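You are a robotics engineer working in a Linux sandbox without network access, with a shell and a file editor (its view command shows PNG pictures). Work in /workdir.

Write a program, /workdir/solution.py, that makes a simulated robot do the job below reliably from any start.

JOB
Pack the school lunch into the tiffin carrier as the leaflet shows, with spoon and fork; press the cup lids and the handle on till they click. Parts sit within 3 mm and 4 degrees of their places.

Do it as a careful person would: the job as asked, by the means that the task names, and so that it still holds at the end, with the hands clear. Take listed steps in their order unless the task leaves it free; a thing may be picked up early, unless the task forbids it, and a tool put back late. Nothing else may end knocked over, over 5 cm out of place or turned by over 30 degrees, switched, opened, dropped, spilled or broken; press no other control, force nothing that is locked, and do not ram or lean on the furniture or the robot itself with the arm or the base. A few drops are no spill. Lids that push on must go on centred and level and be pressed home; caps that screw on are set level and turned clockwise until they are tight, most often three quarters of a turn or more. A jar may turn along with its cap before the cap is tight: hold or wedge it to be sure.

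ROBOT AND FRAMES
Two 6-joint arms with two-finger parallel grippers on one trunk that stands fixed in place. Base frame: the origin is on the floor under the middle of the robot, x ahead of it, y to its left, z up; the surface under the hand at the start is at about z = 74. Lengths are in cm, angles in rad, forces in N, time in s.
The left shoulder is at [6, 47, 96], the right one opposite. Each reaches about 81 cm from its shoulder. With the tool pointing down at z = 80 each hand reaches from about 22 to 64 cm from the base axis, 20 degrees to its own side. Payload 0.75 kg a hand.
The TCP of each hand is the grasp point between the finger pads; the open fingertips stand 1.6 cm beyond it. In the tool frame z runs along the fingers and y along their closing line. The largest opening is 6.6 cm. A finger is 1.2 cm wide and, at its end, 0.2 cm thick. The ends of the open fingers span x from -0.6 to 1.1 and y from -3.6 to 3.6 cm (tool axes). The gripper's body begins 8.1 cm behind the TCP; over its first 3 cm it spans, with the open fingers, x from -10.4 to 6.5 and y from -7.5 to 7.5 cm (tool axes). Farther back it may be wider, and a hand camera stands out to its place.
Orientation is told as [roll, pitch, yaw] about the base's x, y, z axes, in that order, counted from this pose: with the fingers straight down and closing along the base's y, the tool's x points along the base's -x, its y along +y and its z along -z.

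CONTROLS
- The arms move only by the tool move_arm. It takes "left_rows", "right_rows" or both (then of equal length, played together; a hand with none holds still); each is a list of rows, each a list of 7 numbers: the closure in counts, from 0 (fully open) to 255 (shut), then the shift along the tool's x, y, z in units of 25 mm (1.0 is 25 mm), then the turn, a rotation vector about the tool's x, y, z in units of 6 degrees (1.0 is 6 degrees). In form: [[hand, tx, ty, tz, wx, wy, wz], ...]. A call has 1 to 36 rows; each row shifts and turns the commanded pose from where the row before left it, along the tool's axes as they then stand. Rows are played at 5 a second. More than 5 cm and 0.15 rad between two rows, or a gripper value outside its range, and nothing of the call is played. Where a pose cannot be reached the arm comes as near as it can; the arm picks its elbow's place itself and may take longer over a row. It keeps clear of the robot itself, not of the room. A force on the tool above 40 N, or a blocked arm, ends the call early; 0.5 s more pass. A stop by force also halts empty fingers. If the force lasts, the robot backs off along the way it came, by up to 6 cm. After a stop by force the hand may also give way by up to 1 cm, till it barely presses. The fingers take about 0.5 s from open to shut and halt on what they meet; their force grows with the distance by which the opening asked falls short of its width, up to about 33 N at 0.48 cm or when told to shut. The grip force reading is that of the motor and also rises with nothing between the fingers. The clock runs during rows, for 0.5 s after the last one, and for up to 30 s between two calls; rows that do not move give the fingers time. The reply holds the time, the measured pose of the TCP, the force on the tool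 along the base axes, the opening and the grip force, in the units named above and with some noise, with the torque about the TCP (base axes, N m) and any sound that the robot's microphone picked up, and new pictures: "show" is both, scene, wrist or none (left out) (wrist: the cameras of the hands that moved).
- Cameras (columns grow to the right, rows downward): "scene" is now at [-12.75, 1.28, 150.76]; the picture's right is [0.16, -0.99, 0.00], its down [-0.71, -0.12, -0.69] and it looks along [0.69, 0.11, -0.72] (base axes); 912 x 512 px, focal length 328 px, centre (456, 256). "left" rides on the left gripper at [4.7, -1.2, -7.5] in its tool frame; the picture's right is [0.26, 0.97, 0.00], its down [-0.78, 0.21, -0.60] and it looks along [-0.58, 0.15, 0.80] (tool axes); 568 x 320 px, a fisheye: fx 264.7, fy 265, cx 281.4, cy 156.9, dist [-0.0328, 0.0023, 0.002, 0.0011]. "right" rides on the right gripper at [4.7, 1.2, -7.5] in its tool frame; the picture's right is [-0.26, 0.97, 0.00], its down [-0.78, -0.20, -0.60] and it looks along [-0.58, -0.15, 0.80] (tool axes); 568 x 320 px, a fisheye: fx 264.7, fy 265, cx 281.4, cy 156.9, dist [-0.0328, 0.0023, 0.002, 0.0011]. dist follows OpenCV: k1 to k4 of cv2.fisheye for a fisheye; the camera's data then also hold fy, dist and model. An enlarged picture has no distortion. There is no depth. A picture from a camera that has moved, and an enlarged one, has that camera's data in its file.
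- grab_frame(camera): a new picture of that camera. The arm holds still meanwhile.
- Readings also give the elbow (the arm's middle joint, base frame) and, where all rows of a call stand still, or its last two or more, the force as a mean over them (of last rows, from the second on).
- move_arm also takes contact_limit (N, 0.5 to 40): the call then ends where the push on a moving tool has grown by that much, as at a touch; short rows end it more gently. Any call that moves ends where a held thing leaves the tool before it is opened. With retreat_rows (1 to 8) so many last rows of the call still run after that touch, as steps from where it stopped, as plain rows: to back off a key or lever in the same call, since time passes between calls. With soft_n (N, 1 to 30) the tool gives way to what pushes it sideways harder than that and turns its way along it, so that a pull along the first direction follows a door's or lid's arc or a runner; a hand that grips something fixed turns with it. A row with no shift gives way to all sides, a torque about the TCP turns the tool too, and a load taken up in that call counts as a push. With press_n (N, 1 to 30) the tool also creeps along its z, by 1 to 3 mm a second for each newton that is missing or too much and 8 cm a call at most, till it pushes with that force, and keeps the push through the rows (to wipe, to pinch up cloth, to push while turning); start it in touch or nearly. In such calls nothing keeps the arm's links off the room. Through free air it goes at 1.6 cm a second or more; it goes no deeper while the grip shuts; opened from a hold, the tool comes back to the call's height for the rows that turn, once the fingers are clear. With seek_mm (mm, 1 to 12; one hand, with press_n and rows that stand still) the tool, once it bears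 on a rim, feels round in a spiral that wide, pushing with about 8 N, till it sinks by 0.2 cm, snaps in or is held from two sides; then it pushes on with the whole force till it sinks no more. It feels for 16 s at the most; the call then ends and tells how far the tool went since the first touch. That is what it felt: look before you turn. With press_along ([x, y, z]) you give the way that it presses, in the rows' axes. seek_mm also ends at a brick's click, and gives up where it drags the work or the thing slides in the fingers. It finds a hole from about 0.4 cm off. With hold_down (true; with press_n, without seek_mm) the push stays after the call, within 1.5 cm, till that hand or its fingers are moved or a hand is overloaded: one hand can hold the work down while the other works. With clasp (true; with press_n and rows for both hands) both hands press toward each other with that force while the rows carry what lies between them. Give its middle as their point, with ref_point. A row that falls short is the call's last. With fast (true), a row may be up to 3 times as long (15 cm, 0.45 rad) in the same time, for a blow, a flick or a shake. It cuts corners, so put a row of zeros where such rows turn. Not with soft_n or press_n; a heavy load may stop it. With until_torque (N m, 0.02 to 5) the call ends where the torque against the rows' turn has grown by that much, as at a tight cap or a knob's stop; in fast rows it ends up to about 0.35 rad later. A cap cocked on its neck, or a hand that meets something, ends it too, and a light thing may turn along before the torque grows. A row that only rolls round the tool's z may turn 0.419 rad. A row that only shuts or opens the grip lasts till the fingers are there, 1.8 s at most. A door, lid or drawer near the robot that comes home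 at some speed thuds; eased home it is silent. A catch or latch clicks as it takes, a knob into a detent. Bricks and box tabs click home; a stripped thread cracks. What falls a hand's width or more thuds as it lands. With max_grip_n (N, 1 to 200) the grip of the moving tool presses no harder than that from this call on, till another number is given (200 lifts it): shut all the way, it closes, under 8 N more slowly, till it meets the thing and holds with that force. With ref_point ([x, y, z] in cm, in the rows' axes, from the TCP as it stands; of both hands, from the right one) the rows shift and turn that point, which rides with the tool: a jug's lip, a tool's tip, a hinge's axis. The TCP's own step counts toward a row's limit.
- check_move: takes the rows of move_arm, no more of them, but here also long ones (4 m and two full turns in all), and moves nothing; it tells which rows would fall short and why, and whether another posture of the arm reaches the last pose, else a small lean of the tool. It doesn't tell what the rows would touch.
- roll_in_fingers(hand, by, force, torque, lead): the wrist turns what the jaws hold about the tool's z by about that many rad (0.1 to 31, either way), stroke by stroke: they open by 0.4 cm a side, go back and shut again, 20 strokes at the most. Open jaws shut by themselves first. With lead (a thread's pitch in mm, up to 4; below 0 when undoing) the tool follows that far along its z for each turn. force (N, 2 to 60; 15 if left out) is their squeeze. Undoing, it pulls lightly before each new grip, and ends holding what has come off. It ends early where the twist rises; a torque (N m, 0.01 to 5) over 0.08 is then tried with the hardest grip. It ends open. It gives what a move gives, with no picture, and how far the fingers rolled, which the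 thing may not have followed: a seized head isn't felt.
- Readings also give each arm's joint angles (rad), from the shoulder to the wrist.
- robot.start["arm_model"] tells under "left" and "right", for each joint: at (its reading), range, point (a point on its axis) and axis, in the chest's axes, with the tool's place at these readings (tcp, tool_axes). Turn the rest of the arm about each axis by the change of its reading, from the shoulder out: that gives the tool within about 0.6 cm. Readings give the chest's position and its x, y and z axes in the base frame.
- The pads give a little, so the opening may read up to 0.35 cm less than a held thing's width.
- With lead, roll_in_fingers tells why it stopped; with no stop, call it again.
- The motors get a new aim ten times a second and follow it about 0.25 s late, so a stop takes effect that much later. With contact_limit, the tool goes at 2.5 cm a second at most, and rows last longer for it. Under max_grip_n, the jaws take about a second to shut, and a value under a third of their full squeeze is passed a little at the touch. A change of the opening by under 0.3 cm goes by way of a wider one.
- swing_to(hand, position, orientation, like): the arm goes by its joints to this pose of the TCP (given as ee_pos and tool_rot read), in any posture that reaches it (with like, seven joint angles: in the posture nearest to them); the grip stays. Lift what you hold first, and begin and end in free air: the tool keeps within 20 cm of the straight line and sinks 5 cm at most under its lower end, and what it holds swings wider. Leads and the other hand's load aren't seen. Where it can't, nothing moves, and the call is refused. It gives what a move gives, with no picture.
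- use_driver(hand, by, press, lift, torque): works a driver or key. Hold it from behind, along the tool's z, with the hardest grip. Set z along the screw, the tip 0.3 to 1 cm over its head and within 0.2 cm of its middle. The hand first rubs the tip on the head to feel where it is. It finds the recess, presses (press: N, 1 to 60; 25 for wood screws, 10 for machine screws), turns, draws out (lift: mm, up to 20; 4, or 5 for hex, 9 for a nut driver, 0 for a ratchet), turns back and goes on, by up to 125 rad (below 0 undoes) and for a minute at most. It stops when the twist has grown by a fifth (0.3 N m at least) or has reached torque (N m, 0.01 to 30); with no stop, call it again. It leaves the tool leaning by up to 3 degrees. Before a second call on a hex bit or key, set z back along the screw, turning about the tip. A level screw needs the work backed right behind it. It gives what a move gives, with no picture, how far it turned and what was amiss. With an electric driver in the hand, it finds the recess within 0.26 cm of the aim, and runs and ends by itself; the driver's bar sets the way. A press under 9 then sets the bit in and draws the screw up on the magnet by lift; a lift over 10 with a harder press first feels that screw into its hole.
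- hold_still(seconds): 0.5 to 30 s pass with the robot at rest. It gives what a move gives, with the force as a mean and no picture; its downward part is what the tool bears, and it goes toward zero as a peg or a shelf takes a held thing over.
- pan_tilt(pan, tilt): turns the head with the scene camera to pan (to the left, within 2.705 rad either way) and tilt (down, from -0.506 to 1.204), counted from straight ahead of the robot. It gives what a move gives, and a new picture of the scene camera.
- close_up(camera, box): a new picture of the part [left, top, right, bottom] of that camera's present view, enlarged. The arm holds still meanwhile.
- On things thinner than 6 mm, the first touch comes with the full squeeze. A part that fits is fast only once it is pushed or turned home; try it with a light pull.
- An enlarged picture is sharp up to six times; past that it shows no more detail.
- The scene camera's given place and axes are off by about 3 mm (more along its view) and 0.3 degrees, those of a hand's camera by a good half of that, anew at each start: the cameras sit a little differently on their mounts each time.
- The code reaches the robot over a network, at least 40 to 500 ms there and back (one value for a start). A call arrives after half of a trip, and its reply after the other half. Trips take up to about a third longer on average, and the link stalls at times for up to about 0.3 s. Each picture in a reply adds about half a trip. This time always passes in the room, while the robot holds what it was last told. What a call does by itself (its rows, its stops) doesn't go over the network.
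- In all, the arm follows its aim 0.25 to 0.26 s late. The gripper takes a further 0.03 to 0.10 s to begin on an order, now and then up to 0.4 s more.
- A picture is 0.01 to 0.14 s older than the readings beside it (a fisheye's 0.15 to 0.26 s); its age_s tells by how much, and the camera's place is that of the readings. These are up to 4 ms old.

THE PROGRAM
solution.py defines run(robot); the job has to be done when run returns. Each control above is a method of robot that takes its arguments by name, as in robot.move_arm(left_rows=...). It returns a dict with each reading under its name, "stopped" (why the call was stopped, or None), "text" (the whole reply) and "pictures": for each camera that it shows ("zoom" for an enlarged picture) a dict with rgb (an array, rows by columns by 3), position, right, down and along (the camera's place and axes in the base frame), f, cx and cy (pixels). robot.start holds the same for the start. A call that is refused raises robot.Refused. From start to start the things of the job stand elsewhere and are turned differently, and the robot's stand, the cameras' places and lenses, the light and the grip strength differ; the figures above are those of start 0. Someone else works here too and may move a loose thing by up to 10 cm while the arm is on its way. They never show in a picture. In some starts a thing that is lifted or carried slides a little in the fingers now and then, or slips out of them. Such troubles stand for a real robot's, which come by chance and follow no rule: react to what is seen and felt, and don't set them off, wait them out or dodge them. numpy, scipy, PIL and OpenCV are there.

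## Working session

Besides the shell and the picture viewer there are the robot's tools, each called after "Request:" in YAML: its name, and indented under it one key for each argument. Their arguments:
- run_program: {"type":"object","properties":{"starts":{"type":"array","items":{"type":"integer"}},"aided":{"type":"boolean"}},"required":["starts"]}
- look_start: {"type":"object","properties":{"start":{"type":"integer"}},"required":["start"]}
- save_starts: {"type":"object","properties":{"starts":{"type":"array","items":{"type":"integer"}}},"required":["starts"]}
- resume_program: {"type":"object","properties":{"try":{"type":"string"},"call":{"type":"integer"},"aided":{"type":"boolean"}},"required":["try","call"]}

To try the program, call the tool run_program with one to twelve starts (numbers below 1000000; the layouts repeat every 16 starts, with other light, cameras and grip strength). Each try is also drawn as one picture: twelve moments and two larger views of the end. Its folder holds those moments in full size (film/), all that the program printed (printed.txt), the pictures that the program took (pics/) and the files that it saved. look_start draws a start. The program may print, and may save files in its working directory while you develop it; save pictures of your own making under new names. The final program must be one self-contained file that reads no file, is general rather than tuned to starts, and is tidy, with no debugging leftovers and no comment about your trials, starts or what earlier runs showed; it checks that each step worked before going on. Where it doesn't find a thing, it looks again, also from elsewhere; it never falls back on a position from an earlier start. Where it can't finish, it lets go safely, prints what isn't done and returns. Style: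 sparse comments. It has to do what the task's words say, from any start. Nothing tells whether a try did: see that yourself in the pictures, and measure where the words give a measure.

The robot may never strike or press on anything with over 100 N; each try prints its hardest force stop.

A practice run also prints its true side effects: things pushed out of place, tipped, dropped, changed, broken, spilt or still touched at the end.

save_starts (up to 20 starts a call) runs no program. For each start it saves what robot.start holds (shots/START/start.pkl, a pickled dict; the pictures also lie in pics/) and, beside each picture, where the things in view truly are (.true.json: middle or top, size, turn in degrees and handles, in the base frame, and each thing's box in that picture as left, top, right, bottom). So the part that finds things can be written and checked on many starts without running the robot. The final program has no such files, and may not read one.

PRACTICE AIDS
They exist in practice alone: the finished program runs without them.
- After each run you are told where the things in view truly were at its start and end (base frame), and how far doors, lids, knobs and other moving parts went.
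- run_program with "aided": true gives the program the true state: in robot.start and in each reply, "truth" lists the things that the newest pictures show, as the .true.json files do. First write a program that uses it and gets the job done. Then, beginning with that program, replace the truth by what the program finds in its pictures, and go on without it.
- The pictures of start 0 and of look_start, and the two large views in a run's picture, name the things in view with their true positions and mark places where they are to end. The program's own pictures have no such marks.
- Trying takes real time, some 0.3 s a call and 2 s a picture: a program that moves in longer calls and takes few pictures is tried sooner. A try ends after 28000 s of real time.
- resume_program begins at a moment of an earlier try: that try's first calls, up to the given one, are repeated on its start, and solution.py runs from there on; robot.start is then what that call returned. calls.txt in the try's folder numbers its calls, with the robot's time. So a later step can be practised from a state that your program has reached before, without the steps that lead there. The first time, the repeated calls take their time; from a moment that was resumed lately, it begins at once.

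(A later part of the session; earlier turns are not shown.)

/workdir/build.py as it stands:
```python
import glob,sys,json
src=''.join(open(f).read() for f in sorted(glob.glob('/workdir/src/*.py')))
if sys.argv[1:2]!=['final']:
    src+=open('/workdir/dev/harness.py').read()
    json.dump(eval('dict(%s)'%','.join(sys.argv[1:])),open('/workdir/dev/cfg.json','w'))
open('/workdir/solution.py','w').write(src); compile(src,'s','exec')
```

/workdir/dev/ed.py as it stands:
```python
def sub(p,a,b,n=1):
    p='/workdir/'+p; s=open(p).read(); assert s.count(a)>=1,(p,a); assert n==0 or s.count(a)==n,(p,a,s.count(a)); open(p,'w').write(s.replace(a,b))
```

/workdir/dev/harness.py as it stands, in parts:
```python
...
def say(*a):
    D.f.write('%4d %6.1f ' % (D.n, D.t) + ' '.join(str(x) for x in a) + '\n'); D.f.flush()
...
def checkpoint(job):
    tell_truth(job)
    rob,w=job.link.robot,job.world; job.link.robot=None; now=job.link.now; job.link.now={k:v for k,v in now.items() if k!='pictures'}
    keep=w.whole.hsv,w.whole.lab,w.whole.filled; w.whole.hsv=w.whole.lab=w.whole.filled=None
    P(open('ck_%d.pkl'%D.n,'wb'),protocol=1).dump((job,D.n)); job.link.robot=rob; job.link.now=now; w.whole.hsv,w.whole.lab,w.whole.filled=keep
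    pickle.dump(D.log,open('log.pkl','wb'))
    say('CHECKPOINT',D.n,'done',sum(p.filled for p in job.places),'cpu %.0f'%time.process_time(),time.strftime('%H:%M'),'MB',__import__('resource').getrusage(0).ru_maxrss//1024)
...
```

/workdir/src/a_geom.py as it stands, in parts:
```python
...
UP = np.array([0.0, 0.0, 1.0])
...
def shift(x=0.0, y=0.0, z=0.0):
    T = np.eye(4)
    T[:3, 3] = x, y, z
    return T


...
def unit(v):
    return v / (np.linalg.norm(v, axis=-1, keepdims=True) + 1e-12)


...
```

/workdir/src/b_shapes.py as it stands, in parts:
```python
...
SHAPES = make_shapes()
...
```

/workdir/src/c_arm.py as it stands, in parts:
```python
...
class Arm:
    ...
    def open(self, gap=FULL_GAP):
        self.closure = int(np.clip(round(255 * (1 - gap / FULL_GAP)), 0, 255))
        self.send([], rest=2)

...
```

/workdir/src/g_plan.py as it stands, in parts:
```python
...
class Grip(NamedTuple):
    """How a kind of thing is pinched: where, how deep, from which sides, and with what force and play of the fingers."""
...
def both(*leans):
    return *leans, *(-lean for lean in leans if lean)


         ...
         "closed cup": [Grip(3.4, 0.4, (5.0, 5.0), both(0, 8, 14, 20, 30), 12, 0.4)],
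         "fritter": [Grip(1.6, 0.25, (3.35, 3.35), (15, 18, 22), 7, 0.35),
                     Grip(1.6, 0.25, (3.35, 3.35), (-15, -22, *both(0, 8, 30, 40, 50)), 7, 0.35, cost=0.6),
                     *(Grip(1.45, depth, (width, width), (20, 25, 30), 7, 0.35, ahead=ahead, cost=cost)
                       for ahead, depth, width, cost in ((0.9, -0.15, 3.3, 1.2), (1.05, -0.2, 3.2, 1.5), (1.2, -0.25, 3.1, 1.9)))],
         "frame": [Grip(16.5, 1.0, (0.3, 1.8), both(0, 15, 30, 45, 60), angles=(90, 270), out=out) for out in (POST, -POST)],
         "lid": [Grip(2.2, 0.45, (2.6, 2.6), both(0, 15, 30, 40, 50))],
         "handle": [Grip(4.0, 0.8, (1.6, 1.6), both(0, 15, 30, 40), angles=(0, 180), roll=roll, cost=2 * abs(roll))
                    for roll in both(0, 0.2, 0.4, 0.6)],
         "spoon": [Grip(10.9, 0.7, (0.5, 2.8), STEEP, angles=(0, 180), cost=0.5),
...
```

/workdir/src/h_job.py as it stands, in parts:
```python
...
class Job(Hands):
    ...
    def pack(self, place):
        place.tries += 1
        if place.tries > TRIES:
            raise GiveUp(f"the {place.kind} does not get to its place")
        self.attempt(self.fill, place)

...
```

```bash
cd /workdir/dev; export OMP_NUM_THREADS=1 OPENBLAS_NUM_THREADS=1; cat > /tmp/e1.py <<'E'
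from ed import sub
s=open('/workdir/src/g_plan.py').read()
a=s.index('         "fritter": ['); b=s.index('         "frame": [')
s=s[:a]+'''         "fritter": [Grip(1.6, 0.25, (3.35, 3.35), (15, 18, 22), 7, 0.35),
                     Grip(1.6, 0.25, (3.35, 3.35), (11, -15, -22, *both(0, 8, 30, 40, 50)), 7, 0.35, cost=0.6),
                     Grip(1.45, -0.15, (3.3, 3.3), (20, 25, 30), 7, 0.35, ahead=0.9, cost=1.2),
                     Grip(1.45, -0.2, (3.2, 3.2), (25, 30), 7, 0.35, ahead=1.05, cost=1.5),
                     Grip(1.45, -0.25, (3.1, 3.1), (25, 30), 7, 0.35, ahead=1.2, cost=1.9),
                     Grip(1.45, -0.45, (3.2, 3.2), (15, 18, 20), 7, 0.35, ahead=0.7, cost=1.7),
                     Grip(1.45, -0.6, (3.1, 3.1), (11, 15, 18, 20), 7, 0.35, ahead=0.7, cost=2.2)],
'''+s[b:]
open('/workdir/src/g_plan.py','w').write(s)
E
PYTHONPATH=. python3 /tmp/e1.py; (python3 t69.py 10 > /tmp/o1.txt &  python3 t69.py 11 > /tmp/o2.txt; wait); cat /tmp/o1.txt /tmp/o2.txt
cat > s_regrip.py <<'E'
for t in job.world.things: t.shape=SHAPES[t.kind]
FP=[p for p in job.places if p.kind=='fritter']
for rnd in range(2):
  for i,Pl in enumerate(FP):
    nominal=Pl.offset; out=unit(nominal[:3,3]*[1,1,0]); tan=np.cross(UP,out)
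    d=[-out,np.array([-1.,0,0])*np.sign(out[0]),tan,out][(i+rnd*2+rnd)%4]*0.36
    for off in (nominal@shift(*d),nominal):
        Pl.offset=off; Pl.filled=Pl.thing.packed=False; Pl.tries=0; say('EXPERIMENT',off[:2,3])
        while not Pl.filled and Pl.tries<3: job.pack(Pl); checkpoint(job)
E
cd ..; python3 build.py cpu=4000 stop=13 "resume='/workdir/runs/023_start12/ck_437.pkl'" "script='/workdir/dev/s_regrip.py'"
```

```text
10 place -1.0 l15 z1.6 d1.0 9s | out -3.1 l25 ah0.90 a85 r0.16 | in -3.4 l25 ah1.20 a85 r0.15 | tan -3.2 l25 ah1.05 a85 r0.15 | x -3.3 l30 ah1.20 a85 r0.25 | 
10 place -1.0 l15 z1.6 d1.0 12s | out -3.2 l30 ah1.05 a85 r0.21 | in -3.4 l25 ah1.20 a85 r0.15 | tan -3.4 l25 ah1.20 a85 r0.15 | x -3.3 l30 ah1.20 a85 r0.25 | 
10 place -1.1 l15 z1.6 d1.0 10s | out -3.1 l25 ah0.90 a85 r0.16 | in -3.4 l25 ah1.20 a85 r0.15 | tan -3.4 l25 ah1.20 a85 r0.15 | x -3.3 l30 ah1.20 a85 r0.25 | 
10 place -1.0 l15 z1.6 d1.0 14s | out -4.2 l20 ah0.70 a85 r0.06 | in -4.1 l18 ah0.70 a85 r0.08 | tan -3.6 l18 ah0.70 a85 r0.09 | x -3.8 l20 ah0.70 a85 r0.07 | 
11 place -1.0 l15 z1.6 d1.0 9s | out -3.1 l25 ah0.90 a85 r0.16 | in -3.4 l25 ah1.20 a85 r0.15 | tan -3.2 l25 ah1.05 a85 r0.15 | x -3.3 l30 ah1.20 a85 r0.25 | 
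11 place -1.1 l15 z1.6 d1.0 9s | out -3.2 l30 ah1.05 a85 r0.21 | in -3.4 l25 ah1.20 a85 r0.15 | tan -3.4 l25 ah1.20 a85 r0.15 | x -3.3 l30 ah1.20 a85 r0.25 | 
11 place -1.7 l22 z1.6 d1.5 7s | out -4.1 l30 ah0.90 a75 r0.04 | in -4.2 l25 ah1.20 a75 r0.05 | tan -4.3 l30 ah1.20 a75 r0.04 | x -3.8 l30 ah1.20 a75 r0.16 | 
11 place -1.6 l15 z1.6 d1.2 16s | out NONE | in NONE | tan NONE | x NONE | 
```

```bash
cd /workdir; echo "CFG['stop']=13" >> dev/s_regrip.py; python3 build.py cpu=4000 "resume='/workdir/runs/023_start12/ck_437.pkl'" "script='/workdir/dev/s_regrip.py'"
```

```text
(no output)
```

Request:
resume_program:
  try: "023_start12"
  call: 437
  aided: true

```text
start 12: the program ran to its end; ended at 1958 s after 539 calls; force stops 0; side effects: none; picture: runs/024_start12/film.png
truly, at the start (base frame, cm): tiffin carrier frame middle [52.9, 22.5, 83.8], turned -90.0 degrees; noodle tin middle [59.0, 39.6, 76.8], turned 85.0 degrees; plain tin middle [58.0, 55.5, 76.8], turned 92.0 degrees; divided tin middle [57.9, 5.5, 76.8], turned 110.0 degrees; tiffin carrier lid middle [57.7, -10.8, 75.4], turned 91.0 degrees; boiled egg half middle [34.9, 40.9, 75.3], turned -105.0 degrees; boiled egg half middle [40.9, 38.4, 75.3], turned -90.0 degrees; sweet rice fritter middle [39.1, 59.9, 75.4], turned 160.0 degrees; sweet rice fritter middle [31.1, 22.7, 75.4], turned 43.0 degrees; sweet rice fritter middle [31.6, 29.5, 75.4], turned 177.0 degrees; sweet rice fritter middle [36.6, 51.0, 75.8], turned 154.0 degrees; stew cup middle [41.0, 9.2, 75.5], turned -133.0 degrees; sauce cup middle [40.0, -0.8, 75.5], turned 59.0 degrees; tiffin spoon middle [33.8, -11.4, 81.1], turned -69.0 degrees; tiffin fork middle [39.8, -9.1, 81.1], turned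 -69.0 degrees; carrier handle middle [40.8, 21.9, 76.4], turned -81.0 degrees
truly, at the end (base frame, cm): tiffin carrier frame middle [52.4, 23.1, 83.8], turned -85.0 degrees; noodle tin middle [52.3, 23.1, 77.2], turned -45.0 degrees; plain tin middle [52.4, 23.1, 82.2], turned 29.0 degrees; divided tin middle [52.4, 23.0, 87.2], turned 104.0 degrees; tiffin carrier lid middle [36.2, 5.7, 75.4], turned 140.0 degrees; sweet rice fritter middle [49.8, 24.8, 86.6], turned -171.0 degrees; sweet rice fritter middle [54.1, 25.4, 86.6], turned -13.0 degrees; sweet rice fritter middle [54.9, 21.5, 86.6], turned 1.0 degrees; sweet rice fritter middle [50.8, 20.3, 86.6], turned -141.0 degrees; tiffin spoon middle [33.8, -11.4, 81.1], turned -69.0 degrees; tiffin fork middle [39.8, -9.1, 81.1], turned -69.0 degrees; carrier handle middle [40.8, 21.9, 76.4], turned -81.0 degrees; fine-holed die middle [34.4, -33.9, 76.3], turned 90.0 degrees; threaded spindle middle [34.4, -50.0, 79.6], turned 90.0 degrees; wide-holed die middle [34.4, -42.1, 76.3], turned 90.0 degrees; steel snack tray middle [37.7, 45.0, 74.4], turned -90.0 degrees
Trying again: the left arm was stopped: stopped in row 2 (left hand): the held thing left the tool; the commanded pose is now the measured one.
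Trying again: the left arm was stopped: stopped in row 3 (left hand): the held thing left the tool; the commanded pose is now the measured one.
Trying again: the left arm was stopped: stopped in row 2 (left hand): the held thing left the tool; the commanded pose is now the measured one.
Trying again: the left arm was stopped: stopped in row 1 (left hand): the held thing left the tool; the commanded pose is now the measured one.
Trying again: the left arm was stopped: stopped in row 1 (left hand): the held thing left the tool; the commanded pose is now the measured one.
Trying again: the fritter is not between the fingers.
Trying again: a straight move is out of reach.
left: ['lid', 'handle', 'spoon', 'fork']
```

Request:
run_program:
  starts: [13,14,15,2,5,10]
  aided: true

```text
start 13: the program ran to its end; ended at 569 s after 297 calls; force stops 0; side effects: none; picture: runs/025_start13/film.png
truly, at the start (base frame, cm): tiffin carrier frame middle [52.2, 22.0, 83.8], turned 1.0 degrees; noodle tin middle [58.4, 37.2, 76.8], turned 110.0 degrees; plain tin middle [55.4, 54.1, 76.8], turned 93.0 degrees; divided tin middle [59.7, 6.3, 76.8], turned 115.0 degrees; tiffin carrier lid middle [59.8, -10.8, 75.4], turned 84.0 degrees; boiled egg half middle [36.6, 60.5, 75.0], turned 47.0 degrees; boiled egg half middle [39.0, 45.4, 75.3], turned -180.0 degrees; sweet rice fritter middle [29.2, 59.6, 75.4], turned -48.0 degrees; sweet rice fritter middle [28.7, 45.8, 75.4], turned 88.0 degrees; sweet rice fritter middle [32.8, 52.0, 75.8], turned -94.0 degrees; sweet rice fritter middle [34.1, 38.0, 75.8], turned -138.0 degrees; stew cup middle [29.4, 23.9, 75.5], turned 93.0 degrees; sauce cup middle [46.2, 11.2, 75.5], turned 88.0 degrees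; tiffin spoon middle [35.7, -5.2, 81.1], turned -107.0 degrees; tiffin fork middle [41.8, -7.2, 81.1], turned -107.0 degrees; carrier handle middle [36.5, 24.2, 76.4], turned -81.0 degrees
truly, at the end (base frame, cm): tiffin carrier frame middle [52.2, 22.0, 83.8], turned 1.0 degrees; noodle tin middle [52.3, 22.0, 77.2], turned 99.0 degrees; plain tin middle [52.3, 21.9, 82.2], turned 59.0 degrees; divided tin middle [59.7, 6.3, 76.8], turned 115.0 degrees; tiffin carrier lid middle [59.8, -10.8, 75.4], turned 84.0 degrees; sweet rice fritter middle [29.2, 59.6, 75.4], turned -48.0 degrees; sweet rice fritter middle [28.7, 45.8, 75.4], turned 88.0 degrees; sweet rice fritter middle [32.8, 52.0, 75.8], turned -94.0 degrees; sweet rice fritter middle [34.1, 38.0, 75.8], turned -138.0 degrees; stew cup middle [49.6, 21.8, 81.7], turned 174.0 degrees; sauce cup middle [55.2, 22.0, 81.7], turned 69.0 degrees; tiffin spoon middle [35.7, -5.2, 81.1], turned -107.0 degrees; tiffin fork middle [41.8, -7.2, 81.1], turned -107.0 degrees; carrier handle middle [36.5, 24.2, 76.4], turned -81.0 degrees; teal cup lid middle [55.2, 22.0, 83.0], turned -45.0 degrees; teal cup lid middle [34.5, 7.6, 74.6], turned 57.0 degrees
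Trying again: the cup lid has slid in the fingers.
    a = asanyarray(a)
ValueError: setting an array element with a sequence. The requested array has an inhomogeneous shape after 1 dimensions. The detected shape was (5,) + inhomogeneous part.

start 14: the program ran to its end; ended at 1140 s after 539 calls; force stops 0; side effects: none; picture: runs/025_start14/film.png
truly, at the start (base frame, cm): tiffin carrier frame middle [52.9, 22.5, 83.8], turned -90.0 degrees; noodle tin middle [57.5, 39.4, 76.8], turned 92.0 degrees; plain tin middle [58.8, 54.9, 76.8], turned -64.0 degrees; divided tin middle [51.0, 6.7, 76.8], turned 92.0 degrees; tiffin carrier lid middle [52.3, -7.9, 75.4], turned 81.0 degrees; boiled egg half middle [35.8, 59.7, 75.0], turned -9.0 degrees; boiled egg half middle [34.1, 45.0, 75.3], turned -73.0 degrees; sweet rice fritter middle [41.4, 53.4, 75.8], turned 37.0 degrees; sweet rice fritter middle [28.7, 38.5, 75.4], turned -94.0 degrees; sweet rice fritter middle [39.0, 28.8, 75.4], turned 31.0 degrees; sweet rice fritter middle [45.4, 60.2, 75.4], turned -146.0 degrees; stew cup middle [39.2, 19.9, 75.5], turned 3.0 degrees; sauce cup middle [39.3, 8.9, 75.5], turned 35.0 degrees; tiffin spoon middle [33.2, -6.9, 81.1], turned -94.0 degrees; tiffin fork middle [39.6, -7.3, 81.1], turned -94.0 degrees; carrier handle middle [32.0, 25.1, 76.4], turned 78.0 degrees
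truly, at the end (base frame, cm): tiffin carrier frame middle [53.0, 22.4, 83.8], turned -90.0 degrees; noodle tin middle [53.1, 22.5, 77.2], turned 1.0 degrees; plain tin middle [53.2, 22.6, 82.2], turned -145.0 degrees; divided tin middle [53.2, 22.5, 87.2], turned 91.0 degrees; tiffin carrier lid middle [53.3, 22.6, 90.8], turned 159.0 degrees; tiffin spoon middle [33.2, -6.9, 81.1], turned -94.0 degrees; tiffin fork middle [39.6, -7.3, 81.1], turned -94.0 degrees; carrier handle middle [36.1, 14.3, 75.0], turned 126.0 degrees; fine-holed die middle [34.4, -33.9, 76.3], turned 90.0 degrees; threaded spindle middle [34.4, -50.0, 79.6], turned 90.0 degrees; wide-holed die middle [34.4, -42.1, 76.3], turned 90.0 degrees; star die middle [34.4, -25.7, 76.3], turned 90.0 degrees; wooden die board middle [34.4, -37.5, 75.8], turned -90.0 degrees; brass thumb nut middle [42.4, -31.5, 74.7], turned 90.0 degrees; rice dough roll middle [45.9, -22.0, 77.1], turned 90.0 degrees; three-legged press stand middle [53.8, -37.5, 78.7], turned -90.0 degrees
Trying again: the left arm was stopped: stopped in row 1 (left hand): the held thing left the tool; the commanded pose is now the measured one.
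Trying again: the left arm was stopped: stopped in row 13 (left hand): the held thing left the tool; the commanded pose is now the measured one.
Stopping: I can't find: handle
left: ['handle', 'spoon', 'fork']

start 15: the program ran to its end; ended at 1276 s after 724 calls; force stops 0; side effects: none; picture: runs/025_start15/film.png
truly, at the start (base frame, cm): tiffin carrier frame middle [52.9, 22.5, 83.8], turned -90.0 degrees; noodle tin middle [56.3, 40.4, 76.8], turned 88.0 degrees; plain tin middle [56.1, 55.7, 76.8], turned 98.0 degrees; divided tin middle [57.9, 5.5, 76.8], turned 110.0 degrees; tiffin carrier lid middle [55.8, -9.5, 75.4], turned 94.0 degrees; boiled egg half middle [31.2, 25.0, 75.0], turned 145.0 degrees; boiled egg half middle [41.1, 39.8, 75.3], turned -87.0 degrees; sweet rice fritter middle [29.2, 42.7, 75.6], turned -39.0 degrees; sweet rice fritter middle [39.4, 52.8, 75.8], turned 100.0 degrees; sweet rice fritter middle [34.4, 61.8, 75.4], turned -10.0 degrees; sweet rice fritter middle [35.7, 44.8, 75.8], turned -87.0 degrees; stew cup middle [45.2, 10.0, 75.5], turned 69.0 degrees; sauce cup middle [31.0, -17.7, 75.5], turned -171.0 degrees; tiffin spoon middle [35.4, -6.9, 81.1], turned -68.0 degrees; tiffin fork middle [41.3, -4.5, 81.1], turned -68.0 degrees; carrier handle middle [40.2, 25.0, 76.4], turned -73.0 degrees
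truly, at the end (base frame, cm): tiffin carrier frame middle [52.9, 22.5, 83.8], turned -90.0 degrees; noodle tin middle [52.8, 22.5, 77.2], turned -34.0 degrees; plain tin middle [52.8, 22.6, 82.2], turned 8.0 degrees; divided tin middle [52.8, 22.7, 87.2], turned 91.0 degrees; tiffin carrier lid middle [52.9, 22.7, 90.8], turned 146.0 degrees; tiffin spoon middle [52.9, 30.3, 89.0], turned -90.0 degrees; tiffin fork middle [52.9, 15.1, 89.0], turned -90.0 degrees; carrier handle middle [52.9, 22.5, 94.7], turned -90.0 degrees; threaded spindle middle [34.4, -50.0, 79.6], turned 90.0 degrees; fine-holed die middle [34.4, -33.9, 76.3], turned 90.0 degrees; wide-holed die middle [34.4, -42.1, 76.3], turned 90.0 degrees; wooden die board middle [34.4, -37.5, 75.8], turned -90.0 degrees; star die middle [34.4, -25.7, 76.3], turned 90.0 degrees; brass thumb nut middle [42.4, -31.5, 74.7], turned 90.0 degrees; rice dough roll middle [45.9, -22.0, 77.1], turned 90.0 degrees; three-legged press stand middle [53.9, -37.5, 78.7], turned -90.0 degrees
Trying again: the left arm was stopped: stopped in row 3 (left hand): the held thing left the tool; the commanded pose is now the measured one.
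The fritter may be a little off, and the fingers can't get at it.
left: []

start 2: the program ran to its end; ended at 1618 s after 963 calls; force stops 0; side effects: none; picture: runs/025_start2/film.png
truly, at the start (base frame, cm): tiffin carrier frame middle [52.9, 22.5, 83.8], turned -90.0 degrees; noodle tin middle [55.1, 38.8, 76.8], turned 94.0 degrees; plain tin middle [57.8, 54.4, 76.8], turned 83.0 degrees; divided tin middle [56.4, 5.9, 76.8], turned 104.0 degrees; tiffin carrier lid middle [59.3, -10.5, 75.4], turned 102.0 degrees; boiled egg half middle [34.5, 38.4, 75.3], turned -90.0 degrees; boiled egg half middle [35.9, 48.8, 75.3], turned -148.0 degrees; sweet rice fritter middle [31.1, 25.8, 75.4], turned -62.0 degrees; sweet rice fritter middle [29.2, 42.3, 75.6], turned 97.0 degrees; sweet rice fritter middle [32.7, 60.1, 75.4], turned -64.0 degrees; sweet rice fritter middle [63.2, 20.8, 75.4], turned -119.0 degrees; stew cup middle [42.6, 10.3, 75.5], turned 68.0 degrees; sauce cup middle [43.8, -0.3, 75.5], turned 78.0 degrees; tiffin spoon middle [35.0, -11.8, 81.1], turned -88.0 degrees; tiffin fork middle [41.4, -11.6, 81.1], turned -88.0 degrees; carrier handle middle [41.7, 22.0, 76.4], turned -100.0 degrees
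truly, at the end (base frame, cm): tiffin carrier frame middle [52.8, 22.5, 83.8], turned -88.0 degrees; noodle tin middle [52.9, 22.4, 77.2], turned -180.0 degrees; plain tin middle [53.0, 22.5, 82.2], turned -5.0 degrees; divided tin middle [53.0, 22.4, 87.2], turned 92.0 degrees; tiffin carrier lid middle [53.1, 22.4, 90.8], turned -170.0 degrees; boiled egg half middle [50.4, 22.4, 78.1], turned 92.0 degrees; tiffin spoon middle [52.8, 30.3, 89.0], turned -88.0 degrees; tiffin fork middle [32.7, -12.2, 78.5], turned -99.0 degrees; carrier handle middle [52.8, 22.5, 94.7], turned 92.0 degrees; fine-holed die middle [34.4, -33.9, 76.3], turned 90.0 degrees; threaded spindle middle [34.4, -50.0, 79.6], turned 90.0 degrees; wide-holed die middle [34.4, -42.1, 76.3], turned 90.0 degrees; star die middle [34.4, -25.7, 76.3], turned 90.0 degrees; wooden die board middle [34.4, -37.5, 75.8], turned -90.0 degrees; brass thumb nut middle [42.4, -31.5, 74.7], turned 90.0 degrees; rice dough roll middle [45.9, -22.0, 77.1], turned 90.0 degrees
Trying again: the left arm was stopped: stopped in row 8 (left hand): the held thing left the tool; the commanded pose is now the measured one.
Trying again: a straight move is out of reach.
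Trying again: the fork does not go into its place.
Trying again: the fork is not where it was.
Stopping: I can't find: fork
left: ['fork']

start 5: the program ran to its end; ended at 1227 s after 677 calls; force stops 0; side effects: none; picture: runs/025_start5/film.png
truly, at the start (base frame, cm): tiffin carrier frame middle [57.6, 27.2, 83.8], turned 175.0 degrees; noodle tin middle [57.9, 43.6, 76.8], turned -84.0 degrees; plain tin middle [60.1, 59.5, 76.8], turned 1.0 degrees; divided tin middle [55.6, 11.2, 76.8], turned 114.0 degrees; tiffin carrier lid middle [52.7, -4.5, 75.4], turned 95.0 degrees; boiled egg half middle [36.4, 58.3, 75.3], turned -5.0 degrees; boiled egg half middle [39.3, 51.2, 75.3], turned 98.0 degrees; sweet rice fritter middle [29.2, 57.5, 75.6], turned 84.0 degrees; sweet rice fritter middle [34.2, 27.4, 75.4], turned -70.0 degrees; sweet rice fritter middle [31.5, 35.3, 75.4], turned -62.0 degrees; sweet rice fritter middle [48.1, 42.5, 75.4], turned 95.0 degrees; stew cup middle [40.9, 18.9, 75.5], turned 89.0 degrees; sauce cup middle [43.6, 6.5, 75.5], turned 90.0 degrees; tiffin spoon middle [35.7, -2.4, 81.1], turned -104.0 degrees; tiffin fork middle [41.9, -4.0, 81.1], turned -104.0 degrees; carrier handle middle [43.2, 30.6, 76.4], turned -63.0 degrees
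truly, at the end (base frame, cm): tiffin carrier frame middle [57.9, 27.1, 83.8], turned 176.0 degrees; noodle tin middle [57.9, 27.1, 77.2], turned -97.0 degrees; plain tin middle [57.8, 27.1, 82.2], turned -43.0 degrees; divided tin middle [57.9, 27.1, 87.2], turned 177.0 degrees; tiffin carrier lid middle [57.9, 27.1, 90.8], turned 91.0 degrees; tiffin spoon middle [50.6, 27.7, 89.0], turned 176.0 degrees; tiffin fork middle [66.3, 26.3, 92.2], turned -4.0 degrees; carrier handle middle [57.9, 27.1, 94.7], turned -5.0 degrees; threaded spindle middle [34.4, -45.0, 79.6], turned 90.0 degrees; wide-holed die middle [34.4, -37.1, 76.3], turned 90.0 degrees; fine-holed die middle [34.4, -28.9, 76.3], turned 90.0 degrees; wooden die board middle [34.4, -32.5, 75.8], turned -90.0 degrees; star die middle [34.4, -20.7, 76.3], turned 90.0 degrees; brass thumb nut middle [42.4, -26.5, 74.7], turned 90.0 degrees; three-legged press stand middle [53.8, -32.5, 78.7], turned -90.0 degrees; press crank middle [43.4, -47.4, 76.5], turned -90.0 degrees
Stopping: the fork is out of reach
left: ['fork']

start 10: the program ran to its end; ended at 1304 s after 669 calls; force stops 0; side effects: none; picture: runs/025_start10/film.png
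truly, at the start (base frame, cm): tiffin carrier frame middle [53.5, 23.1, 83.8], turned -91.0 degrees; noodle tin middle [57.9, 40.2, 76.8], turned 87.0 degrees; plain tin middle [53.8, 55.8, 76.8], turned 112.0 degrees; divided tin middle [56.7, 6.2, 76.8], turned 101.0 degrees; tiffin carrier lid middle [54.4, -9.9, 75.4], turned 92.0 degrees; boiled egg half middle [31.5, 62.1, 75.0], turned 62.0 degrees; boiled egg half middle [39.1, 59.7, 75.0], turned 174.0 degrees; sweet rice fritter middle [28.4, 44.9, 75.4], turned 92.0 degrees; sweet rice fritter middle [40.4, 32.6, 75.6], turned 9.0 degrees; sweet rice fritter middle [42.4, 26.6, 75.4], turned -11.0 degrees; sweet rice fritter middle [32.7, 28.8, 75.4], turned 70.0 degrees; stew cup middle [30.2, 20.9, 75.5], turned -18.0 degrees; sauce cup middle [36.8, -15.6, 75.5], turned 128.0 degrees; tiffin spoon middle [34.4, -6.0, 81.1], turned -91.0 degrees; tiffin fork middle [40.8, -6.2, 81.1], turned -91.0 degrees; carrier handle middle [42.0, 14.3, 76.4], turned -114.0 degrees
truly, at the end (base frame, cm): tiffin carrier frame middle [53.6, 23.1, 83.8], turned -91.0 degrees; noodle tin middle [53.5, 23.0, 77.2], turned -22.0 degrees; plain tin middle [53.5, 22.9, 82.2], turned 34.0 degrees; divided tin middle [56.7, 6.2, 76.8], turned 101.0 degrees; tiffin carrier lid middle [54.4, -9.9, 75.4], turned 92.0 degrees; sweet rice fritter middle [28.4, 44.9, 75.4], turned 92.0 degrees; sweet rice fritter middle [40.4, 32.6, 75.6], turned 9.0 degrees; sweet rice fritter middle [42.4, 26.6, 75.4], turned -11.0 degrees; sweet rice fritter middle [32.7, 28.8, 75.4], turned 70.0 degrees; stew cup middle [53.5, 25.6, 81.7], turned -29.0 degrees; sauce cup middle [53.7, 20.1, 81.7], turned -33.0 degrees; tiffin spoon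 middle [34.4, -6.0, 81.1], turned -91.0 degrees; tiffin fork middle [40.8, -6.2, 81.1], turned -91.0 degrees; carrier handle middle [42.0, 14.3, 76.4], turned -114.0 degrees; teal cup lid middle [53.7, 20.1, 83.0], turned -150.0 degrees; teal cup lid middle [34.8, 2.2, 74.6], turned 43.0 degrees
Trying again: something has been moved.
Trying again: the plain tin is not in the fingers.
Trying again: the cup lid has not clicked.
Trying again: the cup lid has not clicked.
Trying again: the cup lid has not clicked.
Trying again: the cup lid has not clicked.
Trying again: the cup lid has not clicked.
Trying again: the cup lid has not clicked.
Trying again: the cup lid has not clicked.
Trying again: the cup lid has not clicked.
Trying again: the cup lid has not clicked.
Trying again: the cup lid has not clicked.
Stopping: the cup lid does not get to its place
left: ['cup lid', 'cup lid', 'divided tin', 'fritter', 'fritter', 'fritter', 'fritter', 'lid', 'handle', 'spoon', 'fork']
```

```bash
cd /workdir; grep -E "EXPERIMENT|TAKE|shut|PRINT|grip off|PLACED|settle False" runs/024_start12/log.txt | cut -c1-110 | sed 's/the left arm was stopped.*/SLIP/' | awk '{$2=""; print}' | head -120
```

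```text
437  EXPERIMENT [1.93 1.93]
437  TAKE left fritter [55.01 20.52 85.19] lean 25 w 3.1/3.7
446  shut 2.83 6.9
449  grip off [-0.13 0.00 0.04 | 0.2 -0.3 -0.2] gap 2.73
454  PRINT Trying again: SLIP
460  TAKE left fritter [54.53 21.01 85.12] lean 25 w 3.1/3.7
471  shut 2.9 5.4
474  grip off [-0.03 0.04 0.10 | -0.0 0.3 -0.1] gap 2.91
480  settle False 3 [0.12 0.01 -0.07 | 0.3 0.3 -0.2]
488  PLACED fritter True try 2
488  EXPERIMENT [2.18 2.18]
488  TAKE left fritter [54.61 20.64 85.19] lean 25 w 3.1/3.7
497  shut 2.63 6.4
498  PRINT Trying again: SLIP
504  TAKE left fritter [54.47 20.98 85.12] lean 25 w 3.1/3.7
515  settle False 3 [-0.11 0.02 -0.16 | 0.3 0.5 -0.3]
516  shut 2.74 8.0
519  grip off [0.03 -0.04 0.08 | -0.1 -0.2 0.2] gap 2.73
524  PRINT Trying again: SLIP
530  TAKE left fritter [54.32 20.92 85.25] lean 25 w 3.1/3.7
540  settle False 3 [-0.22 -0.02 -0.14 | 0.0 0.4 -0.3]
541  shut 2.86 7.3
544  grip off [0.01 0.01 0.09 | -0.0 0.3 0.1] gap 2.86
553  PLACED fritter True try 3
553  EXPERIMENT [-1.82 2.18]
553  TAKE left fritter [54.54 25.08 85.19] lean 25 w 3.2/3.8
565  shut 3.1 7.0
568  grip off [-0.01 -0.03 -0.20 | 0.2 0.1 -0.2] gap 3.1
575  settle False 3 [-0.11 -0.00 -0.12 | 0.1 0.3 0.0]
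579  PLACED fritter True try 1
579  EXPERIMENT [-2.18 2.18]
579  TAKE left fritter [54.52 24.55 85.19] lean 25 w 3.1/3.7
590  shut 2.86 5.3
593  grip off [-0.03 -0.01 0.01 | 1.1 -0.3 0.1] gap 2.86
604  PLACED fritter True try 1
604  EXPERIMENT [ 2.43 -1.93]
604  TAKE left fritter [50.24 20.48 85.23] lean 25 w 3.1/3.7
614  shut 2.9 5.0
617  grip off [0.05 0.04 -0.16 | -0.0 -0.2 -0.2] gap 2.9
623  settle False 3 [-0.01 0.11 -0.13 | 0.1 0.3 0.1]
627  PLACED fritter True try 1
627  EXPERIMENT [ 2.18 -2.18]
627  TAKE left fritter [50.79 19.91 85.19] lean 25 w 3.1/3.7
635  shut 2.97 7.4
638  grip off [0.08 0.06 -0.22 | 0.2 -0.0 -0.4] gap 2.98
645  settle False 3 [0.04 0.11 -0.15 | -0.2 -0.1 -0.3]
649  PLACED fritter True try 1
649  EXPERIMENT [-2.43 -2.43]
649  TAKE left fritter [50.12 24.59 85.19] lean 25 w 3.2/3.8
659  shut 3.05 7.9
662  grip off [0.01 -0.06 -0.25 | -0.1 -0.5 0.0] gap 3.05
672  PLACED fritter True try 1
672  EXPERIMENT [-2.18 -2.18]
672  TAKE left fritter [49.87 24.79 85.19] lean 25 w 3.3/3.8
682  shut 3.21 7.5
685  grip off [0.13 -0.05 -0.14 | 0.5 0.2 0.0] gap 3.21
692  PLACED fritter True try 1
692  EXPERIMENT [2.43 2.43]
692  TAKE left fritter [55.04 20.42 85.19] lean 25 w 3.3/3.8
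704  settle False 3 [-0.04 0.06 0.29 | -0.5 -1.3 -0.0]
705  shut 3.38 4.5
708  grip off [0.07 0.04 -0.29 | 0.7 1.6 -0.0] gap 3.38
724  PLACED fritter False try 1
724  TAKE left fritter [55.79 20.37 85.25] lean 30 w 3.3/3.8
735  shut 3.16 7.2
738  grip off [-0.34 0.25 0.71 | -0.1 -1.9 -0.3] gap 3.15
745  settle False 3 [-0.10 0.02 -0.04 | 0.2 0.4 0.1]
749  PLACED fritter True try 2
749  EXPERIMENT [2.18 2.18]
749  TAKE left fritter [55.58 20.27 85.19] lean 30 w 3.2/3.8
760  shut 2.88 8.2
763  grip off [-0.45 0.25 0.79 | 0.2 0.4 -0.8] gap 2.88
772  PLACED fritter True try 1
772  EXPERIMENT [-1.93 1.93]
772  TAKE left fritter [55.04 24.86 85.19] lean 25 w 3.2/3.8
783  shut 2.93 8.7
786  grip off [-0.08 -0.02 -0.16 | 0.2 -0.8 -0.0] gap 2.93
793  PLACED fritter True try 1
793  EXPERIMENT [-2.18 2.18]
793  TAKE left fritter [54.61 24.6 85.19] lean 25 w 3.1/3.7
803  shut 2.9 6.9
806  grip off [-0.52 0.04 0.30 | 0.5 -0.9 0.5] gap 2.22
807  PRINT Trying again: SLIP
813  TAKE left fritter [54.99 24.43 84.92] lean 25 w 3.1/3.7
822  shut 2.77 7.0
825  grip off [-0.13 -0.03 -0.05 | 0.0 -0.3 0.4] gap 2.57
826  PRINT Trying again: SLIP
832  TAKE left fritter [54.85 24.3 85.03] lean 25 w 3.1/3.7
841  shut 2.99 6.4
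844  grip off [0.07 -0.03 -0.30 | -0.2 -0.3 0.1] gap 2.99
852  settle False 3 [0.03 0.02 -0.15 | 0.5 -0.4 0.1]
856  PLACED fritter True try 3
856  EXPERIMENT [ 1.82 -2.18]
856  TAKE left fritter [50.82 19.93 85.19] lean 25 w 3.1/3.7
865  shut 2.96 7.3
868  grip off [0.04 0.04 -0.27 | 0.1 -0.2 -0.0] gap 2.96
876  PLACED fritter True try 1
876  EXPERIMENT [ 2.18 -2.18]
876  TAKE left fritter [50.74 20.33 85.19] lean 25 w 3.1/3.7
888  shut 2.89 6.8
891  grip off [0.09 -0.01 -0.10 | 0.1 -0.3 -0.1] gap 2.89
898  settle False 3 [-0.10 0.10 -0.17 | 0.0 -0.2 0.2]
902  PLACED fritter True try 1
902  EXPERIMENT [-1.93 -2.43]
902  TAKE left fritter [50.92 24.54 85.22] lean 20 w 3.2/5.0
913  settle False 3 [-0.06 -0.04 -0.24 | 0.2 -0.0 -0.2]
914  shut 3.79 6.4
914  PRINT Trying again: the fritter is not between the fingers.
917  TAKE left fritter [50.79 24.41 85.22] lean 25 w 3.1/3.7
921  PRINT Trying again: a straight move is out of reach.
922  TAKE left fritter [50.93 24.42 85.22] lean 18 w 3.1/3.7
935  settle False 3 [0.10 -0.03 0.20 | -0.3 0.3 0.2]
936  shut 3.19 7.0
939  grip off [0.05 0.03 -0.50 | 0.2 -0.2 -0.1] gap 3.19
952  PLACED fritter True try 3
952  EXPERIMENT [-2.18 -2.18]
952  TAKE left fritter [49.92 23.73 85.19] lean 18 w 3.2/3.8
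961  shut 3.05 7.6
964  grip off [-0.03 -0.02 -0.11 | -0.1 -0.2 0.0] gap 3.05
971  settle False 3 [0.12 -0.01 0.11 | 0.4 0.3 -0.1]
```

```bash
cd /workdir; grep -E "TRUTH" runs/024_start12/log.txt | sed 's/z\[[^]]*\]//g; s/tilt [0-9.]*//g; s/fritter/f/g; s/mine.*| div/| div/' | sed -E 's/(f \[[^]]*\])  yaw [-0-9]* /\1/g' | awk '{$2="";$3=""; print}' | cut -c1-170
```

```text
457   frame [52.3, 23.2, 83.8] yaw -86.0 | divided tin [-0.21 -0.19] yaw -179 | f [-2.27 -2.35] | f [-2.45 2.18] | f [1.62 1.69] | f [ 1.94 -2.34] | plain tin [-0.11 -0.0
488   frame [52.3, 23.2, 83.8] yaw -86.0 | divided tin [-0.11 -0.19] yaw -180 | f [-2.27 -2.35] | f [-2.45 2.18] | f [1.94 1.87] | f [ 1.93 -2.44] | plain tin [-0.11 -0.0
501   frame [52.3, 23.2, 83.8] yaw -86.0 | divided tin [-0.11 -0.19] yaw -180 | f [-2.27 -2.35] | f [-2.45 2.18] | f [1.72 1.68] | f [ 1.93 -2.44] | plain tin [-0.11 -0.0
527   frame [52.3, 23.2, 83.8] yaw -86.0 | divided tin [-0.21 -0.19] yaw -180 | f [-2.28 -2.45] | f [-2.36 2.07] | f [1.72 1.68] | f [ 1.83 -2.53] | plain tin [-0.11 -0.1
553   frame [52.3, 23.2, 83.8] yaw -86.0 | divided tin [-0.21 -0.19] yaw -180 | f [-2.28 -2.45] | f [-2.46 2.08] | f [2.06 2.16] | f [ 1.83 -2.53] | plain tin [-0.11 -0.1
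579   frame [52.3, 23.2, 83.8] yaw -86.0 | divided tin [-0.01 -0.2 ] yaw 179 | f [-2.17 -2.35] | f [-1.86 2.13] | f [2.26 2.15] | f [ 1.93 -2.54] | plain tin [-0.11 -0.19
604   frame [52.3, 23.2, 83.8] yaw -86.0 | divided tin [-0.01 -0.2 ] yaw 179 | f [-2.17 -2.35] | f [-2.26 2.06] | f [2.26 2.15] | f [ 1.93 -2.54] | plain tin [-0.11 -0.19
627   frame [52.3, 23.2, 83.8] yaw -86.0 | divided tin [-0.11 -0.09] yaw 179 | f [-2.16 -2.25] | f [-2.26 2.06] | f [2.26 2.25] | f [ 2.47 -1.98] | plain tin [-0.11 -0.19
649   frame [52.3, 23.2, 83.8] yaw -86.0 | divided tin [-0.11 -0.09] yaw 179 | f [-2.16 -2.25] | f [-2.26 2.06] | f [2.26 2.25] | f [ 2.14 -2.36] | plain tin [-0.11 -0.09
672   frame [52.3, 23.2, 83.8] yaw -86.0 | divided tin [-0.11 -0.09] yaw 179 | f [-2.38 -2.54] | f [-2.26 2.06] | f [2.26 2.25] | f [ 2.14 -2.36] | plain tin [-0.11 -0.19
692   frame [52.3, 23.2, 83.8] yaw -86.0 | divided tin [-0.11 -0.09] yaw 179 | f [-2.26 -2.25] | f [-2.26 2.06] | f [2.26 2.25] | f [ 2.14 -2.36] | plain tin [-0.11 -0.19
724   frame [52.4, 23.1, 83.8] yaw -85.0 | divided tin [-0.07 0.31] yaw -180 | f [-2.25 -1.61] | f [-2.29 2.51] | f [2.26 2.91] | f [ 2.14 -1.89] | plain tin [-0.08 0.21]
749   frame [52.4, 23.1, 83.8] yaw -85.0 | divided tin [-0.07 0.31] yaw -180 | f [-2.25 -1.61] | f [-2.29 2.51] | f [2.34 2.71] | f [ 2.14 -1.89] | plain tin [-0.08 0.21]
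772   frame [52.4, 23.1, 83.8] yaw -85.0 | divided tin [-0.07 0.31] yaw -180 | f [-2.25 -1.61] | f [-2.29 2.51] | f [2.02 2.43] | f [ 2.15 -1.79] | plain tin [-0.08 0.21]
793   frame [52.4, 23.1, 83.8] yaw -85.0 | divided tin [-0.07 0.31] yaw -180 | f [-2.25 -1.61] | f [-2.02 2.18] | f [2.02 2.43] | f [ 2.14 -1.89] | plain tin [-0.08 0.21]
810   frame [52.4, 23.1, 83.8] yaw -85.0 | divided tin [0.12 0.19] yaw -180 | f [-2.06 -1.73] | f [-1.73 2.06] | f [2.21 2.32] | f [ 2.34 -1.91] | plain tin [0.01 0.1 ] y
829   frame [52.4, 23.1, 83.8] yaw -85.0 | divided tin [0.22 0.18] yaw 179 | f [-2.06 -1.73] | f [-1.63 2.05] | f [2.31 2.31] | f [ 2.33 -2.01] | plain tin [0.11 0.09] ya
856   frame [52.4, 23.1, 83.8] yaw -85.0 | divided tin [0.11 0.09] yaw -180 | f [-2.06 -1.73] | f [-2.02 2.18] | f [2.3 2.21] | f [ 2.33 -2.01] | plain tin [0.11 0.09] ya
876   frame [52.4, 23.1, 83.8] yaw -85.0 | divided tin [0.11 0.09] yaw 179 | f [-2.17 -1.82] | f [-2.12 2.19] | f [2.2 2.22] | f [ 1.93 -2.08] | plain tin [0.11 0.09] yaw
902   frame [52.4, 23.1, 83.8] yaw -85.0 | divided tin [0.11 0.09] yaw 179 | f [-2.17 -1.82] | f [-2.12 2.19] | f [2.2 2.22] | f [ 2.32 -2.11] | plain tin [0.11 0.09] yaw
917   frame [52.4, 23.1, 83.8] yaw -85.0 | divided tin [ 0.1 -0.01] yaw -171 | f [-2.01 -2.33] | f [-2.14 1.89] | f [1.81 2.35] | f [ 2.65 -1.84] | plain tin [ 0. -0.] ya
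922   frame [52.4, 23.1, 83.8] yaw -85.0 | divided tin [ 0.1 -0.01] yaw -171 | f [-2.01 -2.33] | f [-2.14 1.89] | f [1.81 2.35] | f [ 2.65 -1.84] | plain tin [ 0. -0.] ya
952   frame [52.4, 23.1, 83.8] yaw -85.0 | divided tin [ 0.1 -0.01] yaw -171 | f [-1.54 -2.68] | f [-2.14 1.89] | f [1.81 2.35] | f [ 2.65 -1.84] | plain tin [ 0. -0.] ya
975   frame [52.4, 23.1, 83.8] yaw -85.0 | divided tin [ 0.1 -0.01] yaw -171 | f [-1.92 -2.44] | f [-2.14 1.89] | f [1.81 2.35] | f [ 2.65 -1.84] | plain tin [ 0. -0.] ya
976   frame [52.4, 23.1, 83.8] yaw -85.0 | divided tin [ 0.1 -0.01] yaw -171 | f [-1.92 -2.44] | f [-2.14 1.89] | f [1.81 2.35] | f [ 2.65 -1.84] | plain tin [ 0. -0.] ya
```

```bash
cd /workdir; n=$(grep -n "TAKE left cup lid" runs/025_start10/log.txt | head -1 | cut -d: -f1); tail -n +$n runs/025_start10/log.txt | cut -c1-250 | head -75
```

```text
 261  659.5 TAKE left cup lid [31.5  11.75 74.  ] lean 8 w 5.0/6.6
 265  679.5   fit f0265 cam [-0.06 -0.13 0.07 | 0.0 0.1 0.0]
 266  683.9   move z5.4 [-0.03 -0.21 0.16 | -0.2 -0.1 -0.3] F [0.2, 0.5, 2.6]
 268  683.9   fit f0268 cam [-0.02 -0.01 0.03 | 0.0 -0.0 -0.0] cup lid 0.89/125 [-0.02 0.00 -0.01 | -0.0 0.0 0.0]
 269  686.8   settle True 1 [-0.00 0.01 0.02 | 0.4 -0.2 0.4]
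 270  689.2   move z2.2 [0.01 -0.05 0.04 | 0.1 0.3 -0.2] F [-2.9, 6.1, 2.9]
 270  689.2   settle True 0 [0.01 -0.05 0.04 | 0.1 0.3 -0.2]
 271  692.1   shut 5.0 9.8
 272  694.6   move z8.7 [-0.03 0.03 -0.01 | -0.2 0.1 -0.2] F [0.3, 0.5, -5.1]
 274  694.6   fit f0274 cam [0.02 0.06 -0.02 | -0.0 0.0 0.0] cup lid 0.82/95 [0.03 0.04 0.03 | -0.1 -1.1 0.0]
 274  694.6   grip off [0.13 0.02 0.07 | 0.2 -1.0 0.2] gap 5.0
 274  694.6 PUT cup lid [52.91 20.65 82.37] way 0.87 () 0
 277  702.1   fit f0277 cam [0.01 0.03 0.09 | 0.0 0.0 -0.1] cup lid 0.83/116 [-0.06 0.01 0.06 | -0.1 0.1 0.0] frame 0.86/361 [-0.01 -0.03 0.00 | 0.0 0.0 0.3] plain tin 0.81/194 [-0.02 -0.00 -0.00 | 0.0 -0.0 -0.0] sauce cup 0.67/78 [-0.04 -0.01 0.00 |
 277  702.1   settle True 0 [-0.01 0.03 -0.13 | 0.3 0.4 0.3]
 278  706.1   move z11.9 [0.10 0.08 0.16 | 0.1 -0.4 0.1] F [-1.1, 0.5, 1.9]
 278  706.1   settle True 0 [0.12 0.08 0.16 | 0.1 -0.4 0.1]
 280  706.1   fit f0280 cam [-0.00 -0.01 0.02 | 0.1 0.0 -0.1] cup lid 0.88/101 [-0.01 -0.00 0.04 | -0.2 -0.1 0.0] frame 0.88/352 [0.00 0.00 0.00 | -0.0 0.0 0.1] plain tin 0.76/213 [0.01 -0.00 -0.00 | 0.0 -0.0 0.0] sauce cup 0.00/0 [0.00 0.00 0.00 | 0
 283  712.2   settle True 3 [0.07 0.02 0.06 | 0.1 -0.0 -0.0]
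 284  714.5   move z10.4 [-0.07 0.07 -0.25 | 0.1 0.2 0.0] F [-0.5, 0.1, 3.8]
 284  714.5   lower True (0, 0)
 285  716.2   shut 4.98 31.8
 286  717.5   push 8 [53.   20.37 84.56] F [6.1, -3.5, 10.6] gap 4.98
 287  718.9   push 14 [53.01 20.37 84.56] F [4.5, -3.3, 12.4] gap 4.98
 288  720.2   push 20 [53.   20.38 84.55] F [-4.1, 1.9, 13.8] gap 4.96
 289  721.5   push 26 [53.02 20.39 84.53] F [-2.5, 1.5, 16.3] gap 4.96
 290  722.8   push 32 [53.03 20.43 84.5 ] F [3.0, -1.3, 21.1] gap 4.96
 293  728.1   move z13.6 [0.04 -0.10 0.01 | -0.0 -0.1 0.1] F [-0.3, -0.7, -4.4]
 295  728.1   fit f0295 cam [-0.02 0.03 -0.03 | 0.0 0.1 -0.0] frame 0.85/360 [-0.00 0.01 0.00 | -0.0 0.0 0.0] plain tin 0.81/220 [0.06 0.02 -0.00 | 0.0 -0.0 0.0] sauce cup 0.00/0 [0.00 0.00 0.00 | 0.0 0.0 0.0] cup lid 0.85/121 [0.12 0.02 0.01 | -0.8 
 295  728.1   error cup lid [0.06 0.11 0.01] aside 0.12 h 0.01 lean 1.1 yaw 0.0
 298  736.6   move z11.8 [-0.13 -0.00 -0.07 | 0.2 0.3 0.0] F [1.2, -1.0, 3.3]
 299  738.0   settle True 1 [0.04 0.02 -0.03 | 0.3 -0.1 0.1]
 300  740.1   move z11.0 [-0.02 0.03 -0.45 | 0.2 0.2 -0.1] F [-5.6, 3.5, 6.8]
 301  741.4   push 8 [53.1  20.62 85.44] F [0.8, 0.7, 11.2] gap 0.03
 302  742.7   push 14 [53.11 20.63 85.42] F [-0.2, 1.0, 13.8] gap 0.03
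 303  744.0   push 20 [53.12 20.63 85.41] F [-1.5, 0.5, 16.5] gap 0.03
 304  745.4   push 26 [53.14 20.63 85.4 ] F [1.5, 0.5, 19.9] gap 0.03
 305  746.7   push 32 [53.16 20.63 85.39] F [5.3, -2.5, 24.6] gap 0.03
 307  750.1   move z14.3 [0.03 0.08 -0.10 | 0.2 0.1 -0.2] F [-1.4, 0.7, -4.8]
 307  750.1 PRINT Trying again: the cup lid has not clicked.
 307  750.1 TRUTH frame [53.5, 23.1, 83.8] yaw -91.0 tilt 0.0 mine [52.93 23.53] -91.0 | plain tin [0.1 0.2] z[ 5.4 11. ] yaw 126 tilt 0 | stew cup [-2.6   0.05] z[6.2 9.3] yaw 62 tilt 0 | sauce cup [2.89 0.45] z[6.2 9.3] yaw 59 tilt 0 | egg [ 0.04 -
 307  750.1 CHECKPOINT 307 done 6 cpu 352 00:45 MB 474
 307  750.1 TAKE left cup lid [53.06 20.62 82.38] lean 8 w 5.0/5.5
 311  755.6   fit f0311 cam [-0.01 0.14 -0.04 | 0.1 0.1 0.2]
 313  755.6   fit f0313 cam [-0.02 -0.06 0.16 | 0.0 -0.0 -0.0] cup lid 0.85/128 [0.20 0.06 0.00 | -0.0 -0.0 0.0]
 313  755.6   settle True 0 [0.08 0.06 -0.09 | -0.1 0.2 0.6]
 314  761.6   move z10.6 [-0.04 -0.03 0.03 | 0.0 0.0 0.1] F [1.7, -0.4, 3.0]
 314  761.6   settle True 0 [-0.04 -0.03 0.03 | 0.0 0.0 0.1]
 315  763.8   shut 4.98 9.4
 316  765.7   move z12.2 [-0.03 0.04 0.27 | -0.1 -0.3 -0.2] F [-0.9, 0.5, -5.4]
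 318  765.7   fit f0318 cam [0.04 0.06 -0.01 | -0.0 0.0 0.0] cup lid 0.90/92 [-0.09 0.06 -0.08 | 0.0 -0.1 -0.0]
 318  765.7   grip off [-0.08 0.00 -0.09 | 0.1 -0.1 0.2] gap 4.98
 318  765.7 PUT cup lid [52.93 20.67 82.37] way 0.87 () 0
 319  768.7   move z11.7 [0.10 -0.05 0.00 | -0.1 -0.0 0.1] F [5.7, -3.0, -2.3]
 319  768.7   settle True 0 [0.10 -0.05 0.00 | -0.1 -0.0 0.1]
 321  768.7   fit f0321 cam [-0.04 -0.10 0.01 | 0.2 -0.0 -0.2] cup lid 0.87/104 [0.08 -0.07 0.11 | -0.0 0.2 -0.0] frame 0.88/348 [0.00 0.02 0.00 | 0.0 0.0 -0.2] plain tin 0.81/206 [0.00 0.05 -0.00 | 0.0 -0.0 -0.0] sauce cup 0.00/0 [0.00 0.00 0.00 | 0
 322  771.9   settle True 1 [-0.03 -0.00 0.07 | -0.1 0.5 -0.0]
 323  774.2   move z10.2 [-0.02 0.03 -0.21 | 0.2 0.1 -0.0] F [-2.1, -0.1, 5.4]
 323  774.2   lower True (0, 0)
 324  775.9   shut 4.95 31.6
 325  777.3   push 8 [52.96 20.58 84.41] F [-2.2, 0.5, 9.2] gap 4.95
 326  778.6   push 14 [52.99 20.58 84.39] F [3.3, -2.0, 15.2] gap 4.95
 327  780.0   push 20 [52.98 20.59 84.39] F [-2.1, 0.0, 14.3] gap 4.95
 328  781.4   push 26 [52.98 20.6  84.39] F [-0.5, -0.8, 17.6] gap 4.95
 329  782.7   push 32 [53.   20.61 84.37] F [5.4, -2.9, 21.5] gap 4.95
 332  787.9   move z13.4 [-0.04 -0.06 -0.19 | 0.1 0.2 -0.1] F [-1.7, 0.8, -3.6]
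 334  787.9   fit f0334 cam [0.00 0.02 -0.02 | 0.0 0.0 -0.1] frame 0.85/358 [-0.01 0.01 0.00 | -0.0 0.0 -0.0] plain tin 0.82/222 [-0.01 0.00 -0.00 | 0.0 -0.0 0.0] sauce cup 0.00/0 [0.00 0.00 0.00 | 0.0 0.0 0.0] cup lid 0.85/120 [0.04 0.02 0.02 | -0.9
 334  787.9   error cup lid [0.02 0.04 0.02] aside 0.04 h 0.02 lean 1.1 yaw 0.0
 337  796.1   move z11.8 [-0.11 -0.10 0.10 | 0.0 -0.1 -0.2] F [0.0, 0.1, 3.7]
 338  797.5   settle True 1 [0.04 0.00 0.11 | 0.3 -0.4 0.2]
 339  799.7   move z11.0 [-0.08 0.08 -0.43 | 0.2 0.4 0.3] F [4.4, -0.1, 9.3]
 340  801.1   push 8 [53.06 20.62 85.43] F [2.2, -0.4, 11.1] gap 0.0
 341  802.4   push 14 [53.08 20.62 85.42] F [5.0, -2.2, 15.8] gap 0.0
 342  803.7   push 20 [53.09 20.61 85.42] F [4.9, -1.7, 16.9] gap 0.0
 343  805.0   push 26 [53.04 20.65 85.41] F [-3.8, 2.2, 17.8] gap 0.0
 344  806.4   push 32 [53.05 20.65 85.39] F [6.4, -2.3, 23.0] gap 0.0
```

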